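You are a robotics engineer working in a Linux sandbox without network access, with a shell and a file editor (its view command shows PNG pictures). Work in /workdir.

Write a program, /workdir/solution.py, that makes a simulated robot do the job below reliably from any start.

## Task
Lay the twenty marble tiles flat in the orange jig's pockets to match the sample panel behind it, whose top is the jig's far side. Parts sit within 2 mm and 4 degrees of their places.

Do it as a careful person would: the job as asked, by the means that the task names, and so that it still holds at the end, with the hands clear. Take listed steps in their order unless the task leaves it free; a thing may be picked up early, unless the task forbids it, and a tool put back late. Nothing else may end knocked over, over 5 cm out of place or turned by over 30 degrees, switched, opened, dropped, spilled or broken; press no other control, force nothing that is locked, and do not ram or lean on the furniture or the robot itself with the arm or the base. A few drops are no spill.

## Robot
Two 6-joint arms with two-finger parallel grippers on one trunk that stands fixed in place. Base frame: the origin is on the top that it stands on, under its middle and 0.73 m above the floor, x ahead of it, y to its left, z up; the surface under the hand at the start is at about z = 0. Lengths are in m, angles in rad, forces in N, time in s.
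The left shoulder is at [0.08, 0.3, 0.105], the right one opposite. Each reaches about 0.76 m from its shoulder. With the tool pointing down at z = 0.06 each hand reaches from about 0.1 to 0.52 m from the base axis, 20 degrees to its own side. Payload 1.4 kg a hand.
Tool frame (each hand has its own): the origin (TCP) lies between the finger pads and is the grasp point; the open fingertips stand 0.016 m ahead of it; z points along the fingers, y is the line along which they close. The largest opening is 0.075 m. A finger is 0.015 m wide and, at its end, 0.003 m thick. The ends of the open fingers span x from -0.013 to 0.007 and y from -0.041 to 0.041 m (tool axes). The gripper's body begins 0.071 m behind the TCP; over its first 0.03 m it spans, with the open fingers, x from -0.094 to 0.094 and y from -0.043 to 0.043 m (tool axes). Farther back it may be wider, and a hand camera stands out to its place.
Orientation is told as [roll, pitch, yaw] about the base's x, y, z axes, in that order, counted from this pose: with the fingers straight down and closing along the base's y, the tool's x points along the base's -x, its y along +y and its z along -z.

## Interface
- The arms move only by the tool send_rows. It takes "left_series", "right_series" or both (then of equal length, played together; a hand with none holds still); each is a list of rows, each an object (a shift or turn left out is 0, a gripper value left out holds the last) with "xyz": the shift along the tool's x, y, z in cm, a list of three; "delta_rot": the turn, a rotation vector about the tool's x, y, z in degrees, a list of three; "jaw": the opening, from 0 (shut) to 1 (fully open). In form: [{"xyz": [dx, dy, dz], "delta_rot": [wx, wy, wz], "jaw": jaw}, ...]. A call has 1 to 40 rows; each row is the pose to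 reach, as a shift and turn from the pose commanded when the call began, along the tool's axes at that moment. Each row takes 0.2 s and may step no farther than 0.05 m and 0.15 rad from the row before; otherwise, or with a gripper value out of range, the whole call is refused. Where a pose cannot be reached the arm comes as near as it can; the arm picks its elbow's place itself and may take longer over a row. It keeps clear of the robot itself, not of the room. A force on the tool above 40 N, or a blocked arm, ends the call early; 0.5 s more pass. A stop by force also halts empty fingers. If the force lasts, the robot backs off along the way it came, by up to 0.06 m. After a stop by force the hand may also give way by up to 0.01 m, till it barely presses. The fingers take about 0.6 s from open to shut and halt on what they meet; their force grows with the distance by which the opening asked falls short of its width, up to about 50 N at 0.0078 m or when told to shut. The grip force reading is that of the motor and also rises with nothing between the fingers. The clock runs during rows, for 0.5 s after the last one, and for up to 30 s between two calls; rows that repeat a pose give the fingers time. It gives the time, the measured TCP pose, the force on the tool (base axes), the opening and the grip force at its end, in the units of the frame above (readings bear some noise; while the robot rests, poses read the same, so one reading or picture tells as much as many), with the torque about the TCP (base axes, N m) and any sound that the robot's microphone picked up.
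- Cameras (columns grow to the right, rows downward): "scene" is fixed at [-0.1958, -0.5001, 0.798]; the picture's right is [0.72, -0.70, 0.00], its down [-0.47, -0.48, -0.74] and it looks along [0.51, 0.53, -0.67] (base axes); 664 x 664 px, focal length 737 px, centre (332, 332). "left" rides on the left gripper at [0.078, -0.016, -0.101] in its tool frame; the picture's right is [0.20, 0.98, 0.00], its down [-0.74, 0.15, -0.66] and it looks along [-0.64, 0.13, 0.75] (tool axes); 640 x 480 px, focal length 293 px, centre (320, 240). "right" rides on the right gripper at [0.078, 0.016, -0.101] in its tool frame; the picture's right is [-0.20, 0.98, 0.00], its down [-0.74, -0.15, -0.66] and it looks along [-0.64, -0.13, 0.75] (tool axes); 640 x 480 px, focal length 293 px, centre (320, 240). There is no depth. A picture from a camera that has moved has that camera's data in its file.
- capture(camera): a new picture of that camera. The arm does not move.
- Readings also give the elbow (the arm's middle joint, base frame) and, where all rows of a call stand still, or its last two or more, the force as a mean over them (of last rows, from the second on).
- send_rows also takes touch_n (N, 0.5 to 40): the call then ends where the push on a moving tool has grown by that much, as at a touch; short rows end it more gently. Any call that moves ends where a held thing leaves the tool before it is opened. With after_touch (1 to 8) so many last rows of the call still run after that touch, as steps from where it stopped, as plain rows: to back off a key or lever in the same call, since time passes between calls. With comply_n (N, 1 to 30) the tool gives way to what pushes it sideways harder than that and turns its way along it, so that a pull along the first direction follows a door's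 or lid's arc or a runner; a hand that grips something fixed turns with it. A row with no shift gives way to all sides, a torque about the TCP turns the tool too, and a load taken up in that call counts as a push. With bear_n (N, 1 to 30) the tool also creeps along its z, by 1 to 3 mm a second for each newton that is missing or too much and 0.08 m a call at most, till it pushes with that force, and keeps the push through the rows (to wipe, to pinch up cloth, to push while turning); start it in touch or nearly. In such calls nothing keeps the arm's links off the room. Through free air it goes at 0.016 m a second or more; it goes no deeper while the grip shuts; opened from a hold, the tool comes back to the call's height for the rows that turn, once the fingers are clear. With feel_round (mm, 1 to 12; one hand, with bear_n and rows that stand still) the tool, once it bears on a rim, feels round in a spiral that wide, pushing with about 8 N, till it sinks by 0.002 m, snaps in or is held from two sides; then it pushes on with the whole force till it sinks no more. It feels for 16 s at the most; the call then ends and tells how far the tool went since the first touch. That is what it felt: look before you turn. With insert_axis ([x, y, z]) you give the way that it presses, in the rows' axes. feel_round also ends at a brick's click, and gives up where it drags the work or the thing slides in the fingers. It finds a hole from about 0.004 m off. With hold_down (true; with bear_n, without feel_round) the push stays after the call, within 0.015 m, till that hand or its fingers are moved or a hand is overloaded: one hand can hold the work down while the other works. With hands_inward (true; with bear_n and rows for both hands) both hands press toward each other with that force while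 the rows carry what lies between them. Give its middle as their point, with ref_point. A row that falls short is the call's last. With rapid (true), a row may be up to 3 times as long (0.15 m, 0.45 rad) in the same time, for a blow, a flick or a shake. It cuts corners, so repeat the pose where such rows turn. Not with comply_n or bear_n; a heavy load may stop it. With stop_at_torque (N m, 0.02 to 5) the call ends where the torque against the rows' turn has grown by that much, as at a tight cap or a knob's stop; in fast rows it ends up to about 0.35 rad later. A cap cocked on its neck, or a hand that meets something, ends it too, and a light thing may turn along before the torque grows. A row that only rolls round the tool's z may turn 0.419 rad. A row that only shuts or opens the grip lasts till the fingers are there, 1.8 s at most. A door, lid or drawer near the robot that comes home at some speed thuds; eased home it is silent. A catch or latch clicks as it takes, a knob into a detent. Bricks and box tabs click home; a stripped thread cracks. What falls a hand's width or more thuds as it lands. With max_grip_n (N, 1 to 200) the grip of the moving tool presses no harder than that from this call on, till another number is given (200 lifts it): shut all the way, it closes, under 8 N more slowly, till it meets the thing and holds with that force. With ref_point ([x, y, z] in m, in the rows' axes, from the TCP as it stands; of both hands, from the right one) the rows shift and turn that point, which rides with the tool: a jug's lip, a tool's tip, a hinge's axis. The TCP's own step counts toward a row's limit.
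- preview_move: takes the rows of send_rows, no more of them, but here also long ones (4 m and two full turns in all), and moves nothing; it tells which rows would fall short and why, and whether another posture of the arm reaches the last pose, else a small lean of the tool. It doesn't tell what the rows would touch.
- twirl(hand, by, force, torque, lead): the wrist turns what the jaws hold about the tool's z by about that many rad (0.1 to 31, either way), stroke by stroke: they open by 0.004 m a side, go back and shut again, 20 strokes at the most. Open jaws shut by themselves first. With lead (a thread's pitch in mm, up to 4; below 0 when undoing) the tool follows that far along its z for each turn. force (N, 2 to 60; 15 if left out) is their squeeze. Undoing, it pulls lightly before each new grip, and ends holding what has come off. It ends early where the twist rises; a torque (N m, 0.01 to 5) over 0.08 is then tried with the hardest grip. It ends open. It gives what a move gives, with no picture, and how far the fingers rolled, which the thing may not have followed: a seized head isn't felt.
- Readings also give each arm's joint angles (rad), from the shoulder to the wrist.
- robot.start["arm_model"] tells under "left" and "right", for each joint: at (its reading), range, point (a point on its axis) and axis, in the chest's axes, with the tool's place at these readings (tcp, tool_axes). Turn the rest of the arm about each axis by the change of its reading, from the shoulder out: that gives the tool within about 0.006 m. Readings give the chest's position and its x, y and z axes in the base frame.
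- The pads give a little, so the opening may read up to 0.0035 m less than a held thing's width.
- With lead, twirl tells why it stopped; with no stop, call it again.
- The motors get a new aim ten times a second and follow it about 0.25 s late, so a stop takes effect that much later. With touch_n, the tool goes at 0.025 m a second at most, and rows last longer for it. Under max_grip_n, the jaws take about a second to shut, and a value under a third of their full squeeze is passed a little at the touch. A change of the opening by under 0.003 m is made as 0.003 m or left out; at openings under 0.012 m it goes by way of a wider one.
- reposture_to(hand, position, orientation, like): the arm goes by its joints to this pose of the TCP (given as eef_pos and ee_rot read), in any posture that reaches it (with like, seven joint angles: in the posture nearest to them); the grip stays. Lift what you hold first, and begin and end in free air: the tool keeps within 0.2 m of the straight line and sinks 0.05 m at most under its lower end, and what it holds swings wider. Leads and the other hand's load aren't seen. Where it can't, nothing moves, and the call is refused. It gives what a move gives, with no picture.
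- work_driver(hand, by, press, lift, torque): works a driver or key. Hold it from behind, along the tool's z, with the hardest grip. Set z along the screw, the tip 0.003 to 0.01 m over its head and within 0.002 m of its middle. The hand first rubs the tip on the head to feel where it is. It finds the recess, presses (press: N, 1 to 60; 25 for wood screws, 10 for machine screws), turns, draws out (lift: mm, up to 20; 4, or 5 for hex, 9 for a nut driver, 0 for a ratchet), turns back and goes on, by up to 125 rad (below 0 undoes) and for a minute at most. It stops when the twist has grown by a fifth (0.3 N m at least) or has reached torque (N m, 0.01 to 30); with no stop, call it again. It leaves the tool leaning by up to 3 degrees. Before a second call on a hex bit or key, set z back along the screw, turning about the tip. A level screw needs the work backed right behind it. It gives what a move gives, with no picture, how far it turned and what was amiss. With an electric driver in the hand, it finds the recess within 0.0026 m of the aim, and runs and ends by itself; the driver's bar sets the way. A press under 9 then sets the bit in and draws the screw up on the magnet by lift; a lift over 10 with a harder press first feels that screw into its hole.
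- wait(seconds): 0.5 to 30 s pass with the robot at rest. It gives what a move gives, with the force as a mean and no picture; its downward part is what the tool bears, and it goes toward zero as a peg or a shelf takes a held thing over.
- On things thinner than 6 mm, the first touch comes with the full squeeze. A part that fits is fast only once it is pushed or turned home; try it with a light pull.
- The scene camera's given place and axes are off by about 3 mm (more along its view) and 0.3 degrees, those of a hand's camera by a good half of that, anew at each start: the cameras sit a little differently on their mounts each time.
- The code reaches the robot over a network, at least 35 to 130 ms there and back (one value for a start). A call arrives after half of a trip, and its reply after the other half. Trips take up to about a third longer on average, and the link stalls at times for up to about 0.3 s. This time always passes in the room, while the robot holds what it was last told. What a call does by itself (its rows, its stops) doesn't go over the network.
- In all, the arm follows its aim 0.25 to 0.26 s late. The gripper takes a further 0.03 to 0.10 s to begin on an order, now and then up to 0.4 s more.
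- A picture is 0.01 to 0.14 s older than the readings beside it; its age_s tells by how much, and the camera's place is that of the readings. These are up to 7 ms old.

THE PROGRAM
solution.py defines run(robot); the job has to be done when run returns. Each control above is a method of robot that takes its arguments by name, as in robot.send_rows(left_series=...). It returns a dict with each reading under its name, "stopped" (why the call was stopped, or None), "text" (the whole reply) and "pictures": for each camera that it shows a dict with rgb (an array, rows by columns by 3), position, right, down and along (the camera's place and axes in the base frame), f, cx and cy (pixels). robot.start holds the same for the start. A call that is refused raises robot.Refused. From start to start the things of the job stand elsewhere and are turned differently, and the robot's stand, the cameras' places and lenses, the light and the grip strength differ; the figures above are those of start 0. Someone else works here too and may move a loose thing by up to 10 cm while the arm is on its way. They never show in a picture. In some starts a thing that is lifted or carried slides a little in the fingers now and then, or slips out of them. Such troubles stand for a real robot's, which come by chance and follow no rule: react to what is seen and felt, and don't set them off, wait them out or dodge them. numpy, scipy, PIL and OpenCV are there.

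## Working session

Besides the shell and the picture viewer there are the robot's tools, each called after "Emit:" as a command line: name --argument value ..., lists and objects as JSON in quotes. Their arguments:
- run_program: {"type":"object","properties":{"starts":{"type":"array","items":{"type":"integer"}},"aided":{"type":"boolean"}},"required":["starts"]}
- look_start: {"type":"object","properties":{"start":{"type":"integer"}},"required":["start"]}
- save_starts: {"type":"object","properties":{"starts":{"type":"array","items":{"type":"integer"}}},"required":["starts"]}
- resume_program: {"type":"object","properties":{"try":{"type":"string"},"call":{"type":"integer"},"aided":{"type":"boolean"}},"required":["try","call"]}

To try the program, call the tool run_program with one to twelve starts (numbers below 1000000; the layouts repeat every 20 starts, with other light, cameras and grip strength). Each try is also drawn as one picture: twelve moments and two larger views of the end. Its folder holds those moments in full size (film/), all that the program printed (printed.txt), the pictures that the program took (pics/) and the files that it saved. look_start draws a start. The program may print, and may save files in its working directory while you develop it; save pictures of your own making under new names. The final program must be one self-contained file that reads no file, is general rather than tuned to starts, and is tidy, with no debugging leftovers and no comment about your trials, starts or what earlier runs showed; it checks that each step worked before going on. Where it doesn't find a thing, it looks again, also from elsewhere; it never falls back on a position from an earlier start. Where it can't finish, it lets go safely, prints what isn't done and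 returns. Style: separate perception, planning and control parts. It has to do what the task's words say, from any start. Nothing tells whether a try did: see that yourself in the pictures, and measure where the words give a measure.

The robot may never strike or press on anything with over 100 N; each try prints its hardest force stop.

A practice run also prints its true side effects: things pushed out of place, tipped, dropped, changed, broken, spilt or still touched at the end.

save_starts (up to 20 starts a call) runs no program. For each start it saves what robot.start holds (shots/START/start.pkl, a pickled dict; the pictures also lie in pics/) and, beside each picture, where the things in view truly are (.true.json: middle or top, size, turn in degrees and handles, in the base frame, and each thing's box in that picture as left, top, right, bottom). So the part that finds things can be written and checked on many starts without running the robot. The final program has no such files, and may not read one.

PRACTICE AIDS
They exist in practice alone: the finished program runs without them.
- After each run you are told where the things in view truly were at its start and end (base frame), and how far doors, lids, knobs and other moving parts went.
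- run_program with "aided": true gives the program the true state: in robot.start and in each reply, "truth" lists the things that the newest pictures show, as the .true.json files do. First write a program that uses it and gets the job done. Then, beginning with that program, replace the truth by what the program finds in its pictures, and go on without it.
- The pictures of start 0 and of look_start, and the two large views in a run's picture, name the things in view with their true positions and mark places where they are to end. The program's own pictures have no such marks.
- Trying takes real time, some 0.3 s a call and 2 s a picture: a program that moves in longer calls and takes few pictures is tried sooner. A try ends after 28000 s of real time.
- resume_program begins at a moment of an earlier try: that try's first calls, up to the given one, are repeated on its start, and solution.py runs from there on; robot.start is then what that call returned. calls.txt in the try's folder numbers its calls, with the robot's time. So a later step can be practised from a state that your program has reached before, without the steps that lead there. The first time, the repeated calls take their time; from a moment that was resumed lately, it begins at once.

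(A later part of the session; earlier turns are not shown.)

```bash
cd /workdir && wc -l parts/*.py && cat parts/a_head.py parts/a_kin.py
```

```text
   202 parts/a_head.py
   108 parts/a_kin.py
   471 parts/b_percept.py
   179 parts/b_psearch.py
    98 parts/b_qjig.py
    82 parts/c_calib.py
   181 parts/d_bench.py
   209 parts/e_plan.py
   127 parts/f_control.py
   298 parts/g_job.py
    62 parts/z_dev.py
  2017 total
"""Lay twenty marble tiles in the jig's pockets so that they match the sample panel.

The file has four parts: geometry, perception, planning and control; run() ties them together.
Lengths are in m and angles in rad. Poses are 4 x 4 matrices in the robot's base frame.
"""
import copy
import functools
import itertools
from collections import namedtuple

import cv2
import numpy as np
from scipy.optimize import linear_sum_assignment
from scipy.spatial.transform import Rotation

# ======================================================================================
# Geometry
# ======================================================================================

MM = 0.001
DEG = np.pi / 180
SIDES = ("left", "right")

# ---- Poses ---------------------------------------------------------------------------

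inverse = np.linalg.inv


def turn(vector):
    vector = np.asarray(vector, float)
    return Rotation.from_rotvec(vector.reshape(-1, 3)).as_matrix().reshape(vector.shape[:-1] + (3, 3))


def turn_x(angle):
    return turn(np.multiply.outer(angle, [1, 0, 0]))


def turn_y(angle):
    return turn(np.multiply.outer(angle, [0, 1, 0]))


def turn_z(angle):
    return turn(np.multiply.outer(angle, [0, 0, 1]))


def make_pose(rotation=np.eye(3), position=(0, 0, 0)):
    pose = np.zeros(np.broadcast_shapes(np.shape(rotation)[:-2], np.shape(position)[:-1]) + (4, 4))
    pose[..., :3, :3], pose[..., :3, 3], pose[..., 3, 3] = rotation, position, 1
    return pose


def apply(pose, points):
    shift = pose[..., :3, 3] if np.ndim(points) == 1 else pose[..., None, :3, 3]
    return np.asarray(points) @ np.swapaxes(pose[..., :3, :3], -1, -2) + shift


def nudge(pose, step):
    """The pose shifted by step[:3] and turned about its own origin by step[3:]."""
    return make_pose(turn(step[..., 3:]) @ pose[..., :3, :3], pose[..., :3, 3] + step[..., :3])


def difference(goal, pose):
    """The step that nudges pose onto goal."""
    rotation = Rotation.from_matrix(goal[..., :3, :3] @ np.swapaxes(pose[..., :3, :3], -1, -2))
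    return np.concatenate([goal[..., :3, 3] - pose[..., :3, 3], rotation.as_rotvec()], -1)


def carried_step(start, end):
    """The matrix that turns a nudge about one point into the same motion as a nudge about another."""
    matrix = np.eye(6)
    matrix[:3, 3:] = np.cross(np.eye(3), end - start).T
    return matrix


def raised(pose, height):
    return make_pose(position=np.multiply.outer(height, [0, 0, 1])) @ pose


def yaw_of(pose):
    return np.arctan2(pose[1, 0], pose[0, 0])


def spread(*sigmas):
    """A covariance with these standard deviations."""
    return np.diag(np.square(sigmas))


def flat_spread(shift, yaw):
    """The covariance of a thing that is known to lie flat."""
    return spread(shift, shift, 0.03 * MM, 0.03 * DEG, 0.03 * DEG, yaw)


class Box:
    def __init__(self, pose, half):
        self.pose, self.half = pose, np.asarray(half)

    @staticmethod
    def between(frame, low, high):
        return Box(frame @ make_pose(position=np.add(low, high) / 2), np.subtract(high, low) / 2)

    @property
    def xy(self):
        return self.pose[:2, 3]

    def corners(self):
        return apply(self.pose, np.array(list(itertools.product((-1, 1), repeat=3))) * self.half)

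    def distance(self, points):
        """Distance of points from the surface, below zero inside."""
        beyond = np.abs(apply(inverse(self.pose), points)) - self.half
        return np.linalg.norm(np.maximum(beyond, 0), axis=-1) + np.minimum(beyond.max(-1), 0)


# ---- Tiles, jig and workstation ------------------------------------------------------

PITCH = 30 * MM
TILE_HEIGHT = 15 * MM
LONG = (57 * MM, 27 * MM, TILE_HEIGHT)
SQUARE = (27 * MM, 27 * MM, TILE_HEIGHT)
TILE_SIZES = {"white": LONG, "green": LONG, "red": SQUARE, "yellow": SQUARE}

FLOOR = 8 * MM
RIB_TOP = 13 * MM
LAID_TOP = FLOOR + TILE_HEIGHT
PLATE = np.array([[-100, -100], [110, -100], [110, 100], [-100, 100]]) * MM

# Pockets as (row, column, rows, columns); row 0 is the far side, column 0 the left one.
PINWHEEL = [(0, 0, 2, 1), (0, 1, 1, 2), (1, 2, 2, 1), (2, 0, 1, 2), (1, 1, 1, 1)]
POCKETS = [(r + top, c + left, h, w) for top in (0, 3) for left in (0, 3) for r, c, h, w in PINWHEEL]


class Tile(Box):
    """A tile: its colour, the pose of its middle and how well that is known.

    Its z is the axis nearest to upright, so a tile that stands on an edge has its size in another order.
    """

    def __init__(self, colour, pose, covariance=None, size=None):
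        self.size = size or TILE_SIZES[colour]
        super().__init__(pose, np.array(self.size) / 2)
        self.colour, self.covariance = colour, covariance
        self.prior = pose, covariance
        self.match, self.support, self.seen = 0.0, 0.0, 0

    def moved_to(self, pose, covariance):
        return Tile(self.colour, pose, covariance, self.size)

    @property
    def lies_flat(self):
        return self.size[2] == TILE_HEIGHT

    @property
    def symmetry(self):
        return np.pi / 2 if self.half[0] == self.half[1] else np.pi

    def alike(self, pose):
        """All poses in which the tile fills the same space as in this one."""
        return pose @ make_pose(turn_z(np.arange(0, 1.99 * np.pi, self.symmetry)))


def pocket_pose(jig, pocket):
    """The pose of a tile that lies in this pocket."""
    row, column, rows, columns = pocket
    middle = [(3 - row - rows / 2) * PITCH, (3 - column - columns / 2) * PITCH, FLOOR + TILE_HEIGHT / 2]
    return jig @ make_pose(turn_z(np.pi / 2 if columns > rows else 0), middle)


def rib_segments():
    """The middle lines of the ribs' tops in the jig's frame, cell by cell."""
    ends = set()
    for row, column, rows, columns in POCKETS:
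        for r in range(row, row + rows):
            ends |= {((r, c), (r + 1, c)) for c in (column, column + columns)}
        for c in range(column, column + columns):
            ends |= {((r, c), (r, c + 1)) for r in (row, row + rows)}
    flat = (3 - np.array(sorted(ends))) * PITCH
    return np.concatenate([flat, np.full((len(flat), 2, 1), RIB_TOP)], axis=2)


RIBS = rib_segments()
PANEL_MIDDLE = np.array([0.254, 0, 0.12])


def over_jig(jig, xy, margin=0.0):
    local = (xy - jig[:2, 3]) @ jig[:2, :2]
    return np.all((local > PLATE.min(0) - margin) & (local < PLATE.max(0) + margin), axis=-1)


def jig_boxes(jig):
    """The bench, the jig's plate and the block that its ribs enclose."""
    return [Box.between(jig, (-2, -2, -0.05), (2, 2, 0)), Box.between(jig, (*PLATE.min(0), -0.05), (*PLATE.max(0), FLOOR)),
            Box.between(jig, RIBS.min((0, 1)) * [1, 1, 0], RIBS.max((0, 1)))]


def furniture(jig):
    """Keep-out boxes for what is built round the jig: sample panel and its foot, board, display stand, walls."""
    return [Box.between(jig @ make_pose(turn_y(30 * DEG), (0.207, 0, 0)), (-0.018, -0.115, 0.01), (0.08, 0.115, 0.285)),
            Box.between(jig, (0.2, -0.115, -0.05), (0.37, 0.115, 0.014)),
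            Box.between(jig @ make_pose(turn_y(28 * DEG), (0.173, 0, 0)), (0, -0.75, 0), (0.1, -0.285, 0.31)),
            Box.between(jig, (-0.115, -1.2, -0.05), (0.11, -0.378, 0.06)),
            Box.between(jig, (-1.0, 0.487, -0.1), (1.0, 1.0, 2.0)),
            Box.between(jig, (0.388, -2.0, -0.1), (1.0, 1.0, 2.0))]


# ---- The robot -----------------------------------------------------------------------

TOOL_DOWN = np.diag([-1.0, 1.0, -1.0])
TIP = 15.5 * MM
TIP_HALF_WIDTH = 5.8 * MM
MAX_OPENING = 75 * MM

ARM_BASES = {"left": np.array([0.06, 0.3, 0.105]), "right": np.array([0.06, -0.3, 0.105])}
OUTWARD = {"left": 1, "right": -1}
SHOULDER_OFFSET, UPPER_ARM, FOREARM, FOREARM_BEND, WRIST_LINK = 0.02, 0.264, 0.25224, 0.24017, 0.074
WRIST_IN_TOOL = np.array([-0.044, 0, -0.1662])
JOINT_RANGES = np.array([[-2.2, 2.2], [-1.536, 2.059], [0.4, 3.054], [-1.536, 1.536], [-1.536, 1.536], [-2.059, 2.059]])

BASE_PLATES = [Box(make_pose(position=base * [1, 1, 0]), (0.037, 0.101, 0.02)) for base in ARM_BASES.values()]
# Spheres as (x, y, z, radius).
MAST = np.array([[0, 0, -0.01, 0.06], [0, 0, 0.05, 0.042]] + [[0.02 - 0.33 * z, 0, z, 0.03] for z in np.arange(0.1, 0.6, 0.05)])
GRIPPER = np.array([[-65, 30, -85, 26], [-65, -30, -85, 26], [-15, 30, -82, 24], [-15, -30, -82, 24], [82, 12, -106, 20],
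                    [82, -12, -106, 20], [35, 0, -118, 20], [-44, 0, -120, 34], [-44, 0, -170, 34]]) * MM
GUARDED_HAND = np.array([[5, 41, -1, 16], [5, -41, -1, 16], [-19, 36, -22, 28], [-19, -36, -22, 28], [-1, 56, -58, 24],
                         [-1, -56, -58, 24], [-65, 48, -70, 34], [-65, -48, -70, 34], [89, 21, -126, 24]]) * MM


def other_side(side):
    return SIDES[side == "left"]


def joint_angles(side, pose):
    """The joint angles that give this tool pose, or that stretch the arm toward it."""
    wrist = apply(pose, WRIST_IN_TOOL) - ARM_BASES[side]
    swing = np.arctan2(wrist[..., 1], wrist[..., 0])
    rest = turn_z(-swing) @ pose[..., :3, :3] @ TOOL_DOWN
    lean, roll = np.arctan2(rest[..., 0, 2], rest[..., 2, 2]), -np.arcsin(np.clip(rest[..., 1, 2], -1, 1))
    twist = np.arctan2(rest[..., 1, 0], rest[..., 1, 1])
    out = np.hypot(wrist[..., 0], wrist[..., 1]) - SHOULDER_OFFSET + WRIST_LINK * np.sin(lean)
    up = wrist[..., 2] + WRIST_LINK * np.cos(lean)
    span = np.clip(np.hypot(out, up), UPPER_ARM - FOREARM + MM, UPPER_ARM + FOREARM - 0.1 * MM)
    shoulder = np.arctan2(out, up) - np.arccos((UPPER_ARM ** 2 + span ** 2 - FOREARM ** 2) / (2 * UPPER_ARM * span))
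    elbow = np.arccos((span ** 2 - UPPER_ARM ** 2 - FOREARM ** 2) / (2 * UPPER_ARM * FOREARM)) + FOREARM_BEND
    return np.stack([swing, shoulder, elbow, lean + np.pi - shoulder - elbow, roll, twist], -1)


def joint_axes(side, angles):
    """A point on each joint's axis, the axes, and the tool's pose at these joint angles."""
    swing, shoulder, elbow, wrist, roll, twist = np.moveaxis(angles, -1, 0)
    plane = turn_z(swing)
    lean = shoulder + elbow + wrist - np.pi
    upper, fore, down = ((plane @ turn_y(angle))[..., 2] for angle in (shoulder, shoulder + elbow - FOREARM_BEND, lean + np.pi))
    links = [0 * down, SHOULDER_OFFSET * plane[..., 0], UPPER_ARM * upper, FOREARM * fore, WRIST_LINK * down, 0 * down]
    points = ARM_BASES[side] + np.cumsum(np.stack(links, -2), axis=-2)
    rolled = plane @ turn_y(lean) @ turn_x(roll)
    rotation = rolled @ turn_z(twist) @ TOOL_DOWN
    axes = np.stack([plane[..., 2], plane[..., 1], plane[..., 1], plane[..., 1], rolled[..., 0], rolled[..., 2]], -2)
    return points, axes, make_pose(rotation, points[..., 5, :] - rotation @ WRIST_IN_TOOL)


def joint_margin(angles):
    """How far the tightest joint is from its stop; below zero where the pose is out of reach."""
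    return np.minimum(angles - JOINT_RANGES[:, 0], JOINT_RANGES[:, 1] - angles).min(-1)


def arm_spheres(side, pose):
    """Spheres round an arm at this tool pose: gripper and wrist first, upper arm and its post last."""
    points, axes, _ = joint_axes(side, joint_angles(side, pose))
    base, shoulder, elbow, pitch, wrist = np.moveaxis(points[..., :5, :], -2, 0)
    crook = elbow + 0.06 * np.cross(pitch - elbow, axes[..., 2, :]) / FOREARM
    parts = [(wrist + 0.052 * axes[..., 4, :], 0.038), (pitch, 0.042)]
    parts += [(crook + share * (pitch - crook), 0.036) for share in np.linspace(0, 0.8, 5)] + [(elbow, 0.052)]
    parts += [(shoulder + share * (elbow - shoulder), 0.04) for share in np.linspace(0.8, 0.2, 4)]
    parts += [(base, 0.048), (base - [0, 0, 0.06], 0.042)]
    centres = np.concatenate([apply(pose, GRIPPER[:, :3]), np.stack([centre for centre, _ in parts], -2)], -2)
    radii = np.r_[GRIPPER[:, 3], [radius for _, radius in parts]]
    return np.concatenate([centres, np.broadcast_to(radii[:, None], centres.shape[:-1] + (1,))], -1)


HAND_SPHERES, UPPER_ARM_SPHERES, MOVING_SPHERES = slice(0, len(GRIPPER) + 1), slice(-6, None), slice(0, -2)


def sphere_gap(first, second):
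    """The least gap between two sets of spheres."""
    between = np.linalg.norm(first[..., :, None, :3] - second[..., None, :, :3], axis=-1)
    return (between - first[..., :, None, 3] - second[..., None, :, 3]).min((-1, -2))


def base_gap(side, pose):
    """How far the hand stays from the zone round its own arm's base that the robot won't enter."""
    centres = apply(pose, GUARDED_HAND[:, :3] * [1, -OUTWARD[side], 1]) - ARM_BASES[side]
    foot = Box(make_pose(position=(0, 0, -0.105)), (0.002, 0.07, 0.047)).distance(centres) - 0.033
    return (np.minimum(foot, np.linalg.norm(centres, axis=-1) - 0.058) - GUARDED_HAND[:, 3]).min(-1)


def finger_sections(opening, side):
    """Cross-sections of one finger in the tool's frame, from its tip upward."""
    levels = [(15.6, -5.8, 6.6, 2.6, 2.6), (-11, -27.5, 6.8, 7.5, 5), (-48, -58, 8, 29, 12), (-71, -75, 10, 33, 20)]
    sections = np.array([[[far, 0, z], [near, 0, z], [near, thick, z], [far, thin, z]]
                         for z, far, near, thick, thin in levels]) * MM
    return (sections + [0, opening / 2, 0]) * [1, side, 1]


def finger_points(opening):
    """Points on the outsides of both fingers in the tool's frame, closest together near the tips."""
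    points = []
    for side in (-1, 1):
        tip, middle, root, _ = finger_sections(opening, side)
        for section in [*np.linspace(tip, middle, 5), (middle + root) / 2, root]:
            points += [section[:2], np.linspace(section[2], section[3], 4)]
    return np.concatenate(points)
```

```bash
cd /workdir && cat parts/b_percept.py
```

```text
# ======================================================================================
# Perception
# ======================================================================================

HAND_BODY_ROW = 350
FINGER_OUTLINE = np.array([[6.7, 6.6, -7], [6.6, 2.56, 15.6], [5.7, 0.05, 15.5], [-5.8, 0, 15.2], [-21.5, 0.6, -3.9]]) * MM


def stated_pose(picture):
    """The camera's pose as the picture states it: x right, y down, z along the view."""
    left, _, right = np.linalg.svd(np.array([picture["right"], picture["down"], picture["along"]]).T)
    return make_pose(left @ right, picture["position"])


class View:
    """A picture, the pose of its camera and the pixels that the robot's own hand covers."""

    def __init__(self, picture, pose, covariance):
        self.rgb = cv2.GaussianBlur(np.asarray(picture["rgb"], np.float32), (0, 0), 0.55)
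        self.focal = picture["f"]
        self.centre = np.array([picture["cx"], picture["cy"]]) - 0.5
        self.pose, self.covariance = pose, covariance
        self.prior = pose, covariance
        self.support, self.seen = 0.0, 0
        self.clear = np.ones(self.rgb.shape[:2], np.float32)
        self.clear[:3], self.clear[-3:], self.clear[:, :3], self.clear[:, -3:] = 0, 0, 0, 0

    @property
    def eye(self):
        return self.pose[:3, 3]

    def pixels(self, local):
        return np.where(local[..., 2:] > 0, self.focal * local[..., :2] / np.maximum(local[..., 2:], 1e-3) + self.centre, -99)

    def project(self, points):
        return self.pixels(apply(inverse(self.pose), points))

    def on_plane(self, pixels, height):
        """Where the rays through these pixels meet a level plane; far away if they never do."""
        flat = (np.asarray(pixels) - self.centre) / self.focal
        rays = np.concatenate([flat, np.ones_like(flat[..., :1])], -1) @ self.pose[:3, :3].T
        return self.eye + rays * (height - self.eye[2]) / np.minimum(rays[..., 2:], -1e-3)

    def cover_hand(self, mount, opening):
        for side in (-1, 1):
            sections = self.pixels(apply(inverse(mount), finger_sections(opening, side)))
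            for lower, upper in zip(sections, sections[1:]):
                hull = cv2.convexHull(np.round(np.r_[lower, upper]).astype(np.int32))
                cv2.fillConvexPoly(self.clear, hull, 0)
                cv2.polylines(self.clear, [hull], True, 0, 7)
        self.clear[HAND_BODY_ROW:] = 0

    def cover_solids(self, boxes, spheres):
        """Marks where these things stand between the camera and the bench."""
        rows, columns = np.mgrid[2:self.clear.shape[0]:4, 2:self.clear.shape[1]:4]
        ends = self.on_plane(np.stack([columns, rows], -1), TILE_HEIGHT).reshape(-1, 3)
        rays = (ends - self.eye) / np.linalg.norm(ends - self.eye, axis=1, keepdims=True)
        centres = spheres[:, :3] - self.eye
        along = rays @ centres.T
        behind = (along > 0) & (np.sum(centres ** 2, axis=1) - along ** 2 < spheres[:, 3] ** 2)
        covered = (hidden_by(self, ends, boxes) | behind.any(1)).reshape(rows.shape)
        self.clear[cv2.resize(covered.astype(np.uint8), self.clear.shape[::-1], interpolation=cv2.INTER_NEAREST) > 0] = 0

    def is_clear(self, pixels):
        return sample(self.clear, pixels) > 0.99

    def is_near(self, xy):
        """Whether the camera looks down on this place steeply enough."""
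        return np.linalg.norm(xy - self.eye[:2], axis=-1) < 2.2 * self.eye[2]

    def shows(self, points, blockers=()):
        return self.is_clear(self.project(points)) & ~hidden_by(self, points, blockers)

    def colours(self):
        return classify_colours(self)

    def slopes(self):
        """The colours' slopes to the right and downward, scaled so that a plain edge comes to about one."""
        smooth = np.sqrt(cv2.GaussianBlur(self.rgb, (0, 0), 0.5) + 4)
        across, down = (cv2.Sobel(smooth, cv2.CV_32F, *order, scale=0.125) for order in ((1, 0), (0, 1)))
        scale = cv2.dilate(np.sqrt(np.sum(across ** 2 + down ** 2, axis=2)), np.ones((5, 5)))[..., None] + 0.12
        return across / scale, down / scale


def sample(image, pixels):
    """The image's values at these pixels, zero outside it."""
    flat = np.clip(pixels, -9, 9999).reshape(-1, 2).astype(np.float32)
    padded = np.zeros((len(flat) // 512 + 1, 512, 2), np.float32)
    padded.reshape(-1, 2)[:len(flat)] = flat
    values = cv2.remap(image, padded, None, cv2.INTER_LINEAR)
    return values.reshape((-1,) + image.shape[2:])[:len(flat)].reshape(pixels.shape[:-1] + image.shape[2:])


def ramp(value, low, high):
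    return np.clip((value - low) / (high - low), 0, 1).astype(np.float32)


def classify_colours(view):
    """How much each pixel looks like each material, judged against the bench's wood."""
    log = np.log(cv2.GaussianBlur(view.rgb, (0, 0), 0.8) + 4)
    red, yellow, light = log[..., 0] - log[..., 1], log[..., 1] - log[..., 2], log.mean(2)
    rows, columns = np.mgrid[:red.shape[0]:4, :red.shape[1]:4]
    ground = view.on_plane(np.stack([columns, rows], -1), 0)
    near = (np.abs(ground[..., 0] - 0.32) < 0.32) & (np.abs(ground[..., 1]) < 0.6) & (view.clear[::4, ::4] > 0)
    tints = np.stack([red, yellow, light], -1)[::4, ::4]
    woody = near & (np.abs(tints[..., 0] - 0.18) < 0.12) & (np.abs(tints[..., 1] - 0.15) < 0.17)
    wood = np.median(tints[woody], axis=0) if woody.sum() > 150 else np.array([0.18, 0.14, np.median(light)])
    red, yellow, light = red - wood[0], yellow - wood[1], light - wood[2]
    crimson = 0.85 * (red - 0.2) - yellow
    return {
        "green": ramp(-red, 0.17, 0.27) * ramp(yellow, -0.09, -0.03),
        "yellow": ramp(yellow - np.maximum(red, 0), 0.16, 0.3),
        "red": ramp(red, 0.18, 0.28) * ramp(crimson, 0.07, 0.15),
        "white": ramp(-red - yellow + 0.2 * np.maximum(light, 0), 0.08, 0.15) * ramp(light, -0.35, -0.05)
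        * ramp(red, -0.27, -0.2),
        "orange": ramp(red, 0.1, 0.2) * ramp(crimson, 0.15, 0.07) * ramp(yellow - red, 0.2, 0.1),
        "wood": ramp(np.hypot(red, yellow * 0.8), 0.11, 0.07),
    }


# ---- Edges ---------------------------------------------------------------------------

def points_along(view, starts, ends, spacing=4.0, margin=3.0):
    """Points on segments, evenly spaced in the picture; also their directions and segments' numbers."""
    lengths = np.minimum(np.linalg.norm(view.project(ends) - view.project(starts), axis=1), 400)
    counts = np.maximum(((lengths - 2 * margin) / spacing + 1).astype(int), 0)
    index = np.repeat(np.arange(len(starts)), counts)
    rank = np.arange(len(index)) - np.repeat(np.cumsum(counts) - counts, counts)
    share = 0.5 + (rank - (counts[index] - 1) / 2) * spacing / lengths[index]
    directions = (ends - starts)[index]
    return starts[index] + directions * share[:, None], directions, index


def image_normals(view, points, directions, outward):
    """The points' pixels, and the edge's normals there that point the way of outward."""
    pixels = view.project(points)
    along = view.project(points + directions * 1e-3) - pixels
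    normals = along[:, ::-1] * [-1, 1] / (np.linalg.norm(along, axis=1, keepdims=True) + 1e-12)
    side = np.sum((view.project(points + outward * 1e-4) - pixels) * normals, axis=1)
    return pixels, normals * np.where(side < 0, -1, 1)[:, None]


BEVEL = np.array([0.27, 0.27, 0.4]) * MM
PROFILE_STEP = 0.5
PROFILE_PAD = 4


def profiles(view, pixels, normals, radius):
    """Colours across an edge, averaged along it, and the offsets at which they were taken."""
    reach = int(np.ceil(radius / PROFILE_STEP)) + PROFILE_PAD + 1
    offsets = np.arange(-reach, reach + 1) * PROFILE_STEP
    across = pixels[:, None] + normals[:, None] * offsets[:, None]
    along = normals[:, ::-1] * [-1, 1]
    grid = across[:, :, None] + along[:, None, None] * np.arange(-2, 3)[:, None]
    return sample(view.rgb, grid).mean(2), offsets[PROFILE_PAD:-PROFILE_PAD]


def shifted(profile, steps):
    return profile[:, PROFILE_PAD + steps:profile.shape[1] - PROFILE_PAD + steps]


def best_peak(response, weight, offsets, radius):
    """The offset and strength of each response's best peak."""
    before, here, after = response[:, :-2], response[:, 1:-1], response[:, 2:]
    strength = np.where((here >= before) & (here > after), here * weight[:, 1:-1], 0)
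    best = np.argmax(strength * np.exp(-0.5 * (offsets[1:-1] / radius) ** 2), axis=1)
    at = np.arange(len(best)), best
    fraction = 0.5 * (before[at] - after[at]) / np.minimum(before[at] - 2 * here[at] + after[at], -1e-6)
    return offsets[1:-1][best] + PROFILE_STEP * np.clip(fraction, -1, 1), strength[at]


def tint(rgb):
    """Coordinates in which shade counts for less than hue."""
    log = np.log(rgb + 8)
    return np.stack([log[..., 0] - log[..., 1], 0.8 * (log[..., 1] - log[..., 2]), 0.25 * log.mean(-1)], -1)


def find_steps(view, pixels, normals, inside, radius):
    """Where the colour first leaves that of the face inside the edge, and how plain that step is."""
    profile, offsets = profiles(view, pixels, normals, radius + 1.5)
    response = np.linalg.norm(shifted(profile, 1) - shifted(profile, -1), axis=2)
    unlike = np.linalg.norm(tint(shifted(profile, 0)) - tint(inside)[:, None], axis=2)
    low = unlike[:, :len(offsets) // 2].min(1, keepdims=True)
    limit = low + np.clip(0.45 * (unlike.max(1, keepdims=True) - low), 0.02, 0.16)
    belonging = np.cumsum(np.clip((limit - unlike) / (limit - low), -1, 1), axis=1)
    weight = np.exp((belonging - belonging.max(1, keepdims=True)) / 2.5) * (np.abs(offsets) <= radius + 0.3)
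    offset, strength = best_peak(response, weight, offsets, 1.5 * radius)
    return offset, ramp(strength, 1.2, 5) * ramp(low[:, 0], 0.3, 0.18)


def find_ridges(view, pixels, normals, radius):
    """Where a rib's light top runs; normals point away from its visible flank."""
    profile, offsets = profiles(view, pixels, normals, radius)
    grey = profile.mean(2)
    response = shifted(grey, 0) - (shifted(grey, -3) + shifted(grey, 3)) / 2
    warm = ramp(np.log((shifted(profile, 0)[..., 0] + 4) / (shifted(profile, 0)[..., 2] + 4)), 0.15, 0.3)
    offset, strength = best_peak(response, warm * (shifted(grey, 0) > shifted(grey, -3) - 3), offsets, radius)
    return offset, ramp(strength, 2.5, 9)


def hidden_by(view, points, boxes, margin=0.7 * MM):
    """Which points lie behind one of these boxes."""
    hidden = np.zeros(len(points), bool)
    for box in boxes:
        back = inverse(box.pose)
        eye = apply(back, view.eye)
        rays = apply(back, points) - eye + 1e-12
        first, second = (-box.half - margin - eye) / rays, (box.half + margin - eye) / rays
        enter, leave = np.minimum(first, second).max(1), np.maximum(first, second).min(1)
        hidden |= (enter < leave) & (enter < 1) & (leave > 0)
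    return hidden


def face_spots(view, tile, normal, others):
    """The spots of a tile's face that show, and their colours; None if there are too few."""
    first, second = np.eye(3)[normal == 0]
    grid = np.linspace(-0.75, 0.75, 6)
    points = apply(tile.pose, np.array([normal + a * first + b * second for a in grid for b in grid]) * tile.half)
    pixels = view.project(points)
    shown = view.is_clear(pixels) & ~hidden_by(view, points, others, 0)
    return (points[shown], sample(view.rgb, pixels[shown])) if shown.sum() >= 3 else None


def colours_near(points, spots, colours):
    nearest = np.argsort(np.linalg.norm(points[:, None] - spots, axis=2), axis=1)[:, :7]
    return np.median(colours[nearest], axis=1)


def tile_edges(view, tile, others, top_only):
    """The edges of a tile that can be measured: their ends, outward ways and the faces inside."""
    eye = apply(inverse(tile.pose), view.eye)
    up, sides = np.eye(3)[2], np.array([(1, 0, 0), (0, 1, 0), (-1, 0, 0), (0, -1, 0)], float)
    aheads = np.roll(sides, -1, axis=0)
    rims = view.project(apply(tile.pose, np.array([sides + up, sides + up + 0.1 * aheads, sides - up]) * tile.half))
    along, down = rims[1] - rims[0], rims[2] - rims[0]
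    widths = np.abs(along[:, 0] * down[:, 1] - along[:, 1] * down[:, 0]) / (np.linalg.norm(along, axis=1) + 1e-12)
    widths *= sides @ eye > np.abs(sides) @ tile.half
    top = face_spots(view, tile, up, others)
    edges = []
    for k, (side, ahead) in enumerate(zip(sides, aheads)):
        if top is not None and not 1.6 < widths[k] < 3:
            level = up * (0.3 if 0 < widths[k] < 3 else 1)
            edges.append((side + level - ahead, side + level + ahead, side, top))
        face = face_spots(view, tile, side, others) if widths[k] >= 3 else None
        if face is None:
            continue
        if not top_only:
            edges.append((side - up - ahead, side - up + ahead, -up, face))
        for way, neighbour in ((ahead, (k + 1) % 4), (-ahead, (k - 1) % 4)):
            if widths[neighbour] < 1.6:
                edges.append((side + way + up, side + way - up * (0.2 if top_only else 1), way, face))
    if not edges:
        return None
    starts, ends, outward, faces = zip(*edges)
    half = tile.half - BEVEL
    return apply(tile.pose, starts * half), apply(tile.pose, ends * half), outward @ tile.pose[:3, :3].T, faces


def measure_tile(view, tile, others, top_only, radius):
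    """Edge points of a tile, the pixels where they were found, their normals and weights."""
    edges = tile_edges(view, tile, others, top_only)
    if edges is None:
        return None
    starts, ends, outward, faces = edges
    points, directions, index = points_along(view, starts, ends)
    pixels, normals = image_normals(view, points, directions, outward[index])
    keep = view.is_clear(pixels) & ~hidden_by(view, points, others)
    if keep.sum() < 3:
        return None
    inside = np.concatenate([colours_near(points[keep & (index == k)], *face) for k, face in enumerate(faces)])
    offset, weight = find_steps(view, pixels[keep], normals[keep], inside, radius)
    return points[keep], pixels[keep] + normals[keep] * offset[:, None], normals[keep], weight


def measure_ribs(view, jig, tiles, radius):
    points, directions, _ = points_along(view, apply(jig, RIBS[:, 0]), apply(jig, RIBS[:, 1]), 6.0, 6.0)
    pixels, normals = image_normals(view, points, directions, np.array([0, 0, 1.0]))
    keep = view.is_clear(pixels) & ~hidden_by(view, points, tiles, 2.2 * MM)
    if keep.sum() < 3:
        return None
    offset, weight = find_ridges(view, pixels[keep], normals[keep], radius)
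    return points[keep], pixels[keep] + normals[keep] * offset[:, None], normals[keep], weight


# ---- Fitting -------------------------------------------------------------------------

EDGE_NOISE = 0.6


def edge_terms(view, points, found, normals):
    """Each edge's miss in pixels, and how it changes as its point moves."""
    local = apply(inverse(view.pose), points)
    miss = np.sum((view.pixels(local) - found) * normals, axis=1)
    slope = np.c_[normals, -np.sum(normals * local[:, :2], axis=1) / local[:, 2]] * view.focal / local[:, 2:]
    return miss, slope @ view.pose[:3, :3].T


def rigid_slopes(slope, points, origin):
    return np.c_[slope, np.cross(points - origin, slope)]


def fit(view, radii, jig, tiles=(), held=None, blockers=(), rigid=False):
    """Refines the camera's pose and those of the tiles, all together, from the picture's edges.

    The tiles stand still in the world and a held one rides with the camera. Each starts from its pose
    and is drawn toward its prior. Each is told its new covariance, how many edge points of it showed
    and what share of them bore it out; the view is told the same of the jig's ribs. With rigid, the
    tiles in the world stay at their priors.
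    """
    bodies = [view] + list(tiles) + ([held] if held else [])
    solids = bodies[1:] + list(blockers)
    begun, stiffness = [body.prior[0] for body in bodies], [np.linalg.inv(body.prior[1]) for body in bodies]
    moved = np.array([difference(body.pose, start) for body, start in zip(bodies, begun)])
    if rigid:
        stiffness[1:1 + len(tiles)] = [1e4 * matrix for matrix in stiffness[1:1 + len(tiles)]]
    if held:
        moved[-1] = difference(begun[0] @ inverse(view.pose) @ held.pose, begun[-1])
    for radius in radii:
        found = [measure_ribs(view, jig, solids, radius)]
        for tile in bodies[1:]:
            others = [other for other in solids if other is not tile and np.linalg.norm(other.xy - tile.xy) < 0.13]
            in_jig = tile is not held and over_jig(jig, tile.xy)
            found.append(measure_tile(view, tile, others, in_jig, min(radius, 2) if tile is held else radius))
        anchors = [np.eye(4)] + [inverse(body.pose) for body in bodies[1:]]
        for scale in (0.7 * radius, 0.45 * radius, 0.3 * radius):
            normal_matrix, gradient = np.zeros((6 * len(bodies),) * 2), np.zeros(6 * len(bodies))
            for k, (body, measured) in enumerate(zip(bodies, found)):
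                own = np.arange(6 * k, 6 * k + 6)
                normal_matrix[np.ix_(own, own)] += stiffness[k]
                gradient[own] += stiffness[k] @ moved[k]
                if measured is None:
                    body.seen, body.support = 0, 0.0
                    continue
                points, pixels, normals, weight = measured
                points = apply(body.pose @ anchors[k], points) if k else points
                miss, slope = edge_terms(view, points, pixels, normals)
                body.seen, body.support = len(miss), np.mean((np.abs(miss) < 0.9) & (weight > 0.2))
                if k == 0:
                    slopes = -rigid_slopes(slope, points, view.eye)
                else:
                    slopes = rigid_slopes(slope, points, body.pose[:3, 3])
                    if body is not held:
                        slopes, own = np.c_[-rigid_slopes(slope, points, view.eye), slopes], np.r_[0:6, own]
                weighted = slopes.T * weight / (1 + (miss / scale) ** 2) / EDGE_NOISE ** 2
                normal_matrix[np.ix_(own, own)] += weighted @ slopes
                gradient[own] += weighted @ miss
            moved -= np.linalg.solve(normal_matrix, gradient).reshape(-1, 6)
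            for body, start, step in zip(bodies, begun, moved):
                body.pose = nudge(start, step)
            if held:
                held.pose = view.pose @ inverse(begun[0]) @ held.pose
    covariance = np.linalg.inv(normal_matrix)
    for k, body in enumerate(bodies):
        body.covariance = covariance[6 * k:6 * k + 6, 6 * k:6 * k + 6]


def fit_mount(picture, mount, opening):
    """The camera's true pose on the hand, from the outline of the fingertips; None if they don't show well."""
    view = View(picture, mount, None)
    prior = np.linalg.inv(spread(2 * MM, 1.5 * MM, 2 * MM, 0.1 * DEG, 0.1 * DEG, 0.1 * DEG))
    outlines = [(FINGER_OUTLINE + [0, opening / 2, 0]) * [1, side, 1] for side in (-1, 1)]
    starts, ends = np.concatenate([o[:-1] for o in outlines]), np.concatenate([o[1:] for o in outlines])
    outward = np.array([[0, 1, 0], [0, 0, 1], [0, -1, 0], [0, -1, 0]] * 2) * np.repeat([[1, -1, 1], [1, 1, 1]], 4, axis=0)
    moved = np.zeros(6)
    for radius in (10, 7, 4, 2, 1.5):
        points, directions, index = points_along(view, starts, ends, 2.5, 1.8)
        pixels, normals = image_normals(view, points, directions, outward[index])
        dark = np.median(sample(view.rgb, view.project(np.array([[0, s * (opening / 2 + MM), -5 * MM] for s in (-1, 1)]))), 0)
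        offset, weight = find_steps(view, pixels, normals, np.tile(dark, (len(pixels), 1)), radius)
        for scale in (0.7 * radius, 0.45 * radius, 0.3 * radius):
            miss, slope = edge_terms(view, points, pixels + normals * offset[:, None], normals)
            slopes = -rigid_slopes(slope, points, view.eye)
            weighted = slopes.T * weight / (1 + (miss / scale) ** 2) / 0.4 ** 2
            moved -= np.linalg.solve(weighted @ slopes + prior, weighted @ miss + prior @ moved)
            view.pose = nudge(mount, moved)
    return view.pose, np.mean((np.abs(miss) < 0.5) & (weight > 0.3))


# ---- Finding things ------------------------------------------------------------------

def plan_view(view, image, middle, height, size, step):
    """The image redrawn from above on a level square; rows run along x and columns along y."""
    ticks = (np.arange(size) - size // 2) * step
    x, y = np.meshgrid(ticks + middle[0], ticks + middle[1], indexing="ij")
    return sample(image, view.project(np.stack([x, y, np.full_like(x, height)], -1)))


def drawn(polygon, size, step):
    """The convex hull of points (x, y) drawn as a plan view about the origin."""
    canvas = np.zeros((size, size), np.uint8)
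    corners = np.round((polygon[:, ::-1] / step + size // 2) * 16).astype(np.int32)
    cv2.fillConvexPoly(canvas, cv2.convexHull(corners), 1, shift=4)
    return canvas.astype(np.float32)


def match_tile(view, colour, image, middle, foot):
    """The level tile near middle whose outline best covers the colour, and a score up to 1."""
    step, height = 1.5 * MM, foot + TILE_HEIGHT / 2
    likeness = plan_view(view, image * view.clear, middle, height, 125, step)
    known = plan_view(view, view.clear, middle, height, 125, step)
    best = None, -1.0
    tile = Tile(colour, np.eye(4), None)
    for yaw in np.arange(0, tile.symmetry, 6 * DEG):
        tile.pose = make_pose(turn_z(yaw), [*middle, height])
        outline = view.on_plane(view.project(tile.corners()), height)[:, :2] - middle
        whole, top = drawn(outline, 81, step), drawn(outline[1::2], 81, step)
        ring = cv2.dilate(whole, np.ones((7, 7))) - whole
        inner = 0.55 * top + 0.45 * whole if colour == "white" else whole
        shown, filled, spilt = (cv2.matchTemplate(a, b / b.sum(), cv2.TM_CCORR)
                                for a, b in ((known, inner), (likeness, inner), (likeness, ring)))
        score = (filled + 0.85 * (1 - shown)) - 0.7 * spilt - 3 * np.maximum(0.55 - shown, 0)
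        at = np.unravel_index(score.argmax(), score.shape)
        if score[at] > best[1]:
            best = make_pose(turn_z(yaw), [*(middle + (np.array(at) - 22) * step), height]), score[at]
    tile = Tile(colour, best[0], flat_spread(6 * MM, 6 * DEG))
    tile.match = best[1]
    return tile


def silhouette(view, tile, grow=0):
    canvas = np.zeros(view.clear.shape, np.uint8)
    hull = cv2.convexHull(np.round(np.clip(view.project(tile.corners()), -2000, 2000)).astype(np.int32))
    cv2.fillConvexPoly(canvas, hull, 1)
    if grow:
        cv2.polylines(canvas, [hull], True, 1, 2 * grow + 1)
    return canvas > 0


def surround_share(view, tile, names):
    """The share of a band round the tile that shows one of these materials."""
    angles = np.linspace(0, 2 * np.pi, 40, endpoint=False)
    ring = np.c_[np.cos(angles), np.sin(angles), np.zeros(40)] * (tile.half * 1.25 + 12 * MM) - [0, 0, tile.half[2]]
    points = apply(tile.pose, ring)
    pixels = view.project(points)
    pixels = pixels[view.is_clear(pixels) & ~hidden_by(view, points, [tile], 2 * MM)]
    return np.mean(np.max([sample(view.colours[name], pixels) for name in names], axis=0)) if len(pixels) else 0.0


def find_tiles(view, wanted, ignore=(), foot=0.0, colours=tuple(TILE_SIZES)):
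    """Level tiles whose place wanted(xy) accepts, apart from those in ignore."""
    tiles = []
    for colour in colours:
        image = view.colours[colour] * view.clear
        for known in ignore:
            image[silhouette(view, known, 2)] = 0
        blobs = cv2.morphologyEx((image > 0.5).astype(np.uint8), cv2.MORPH_OPEN, np.ones((3, 3)))
        count, labels, stats, _ = cv2.connectedComponentsWithStats(blobs)
        for label in np.flatnonzero(stats[1:, cv2.CC_STAT_AREA] > 30) + 1:
            rest = labels == label
            for _ in range(3):
                depth = cv2.distanceTransform(rest.astype(np.uint8), cv2.DIST_L2, 3)
                core = np.argwhere(depth > 0.8 * depth.max())[:, ::-1]
                seed = core[np.argmin(np.linalg.norm(core - core.mean(0), axis=1))]
                middle = view.on_plane(seed, foot + TILE_HEIGHT / 2)
                if not (view.is_near(middle[:2]) and wanted(middle[:2])):
                    break
                area = silhouette(view, Tile(colour, make_pose(position=middle), None)).sum()
                if not 0.3 * area < rest.sum() < 4 * area:
                    break
                tile = match_tile(view, colour, image, middle[:2], foot)
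                if tile.match < 0.5:
                    break
                tiles.append(tile)
                rest &= ~silhouette(view, tile, 2)
                if not rest.any():
                    break
    return tiles
```

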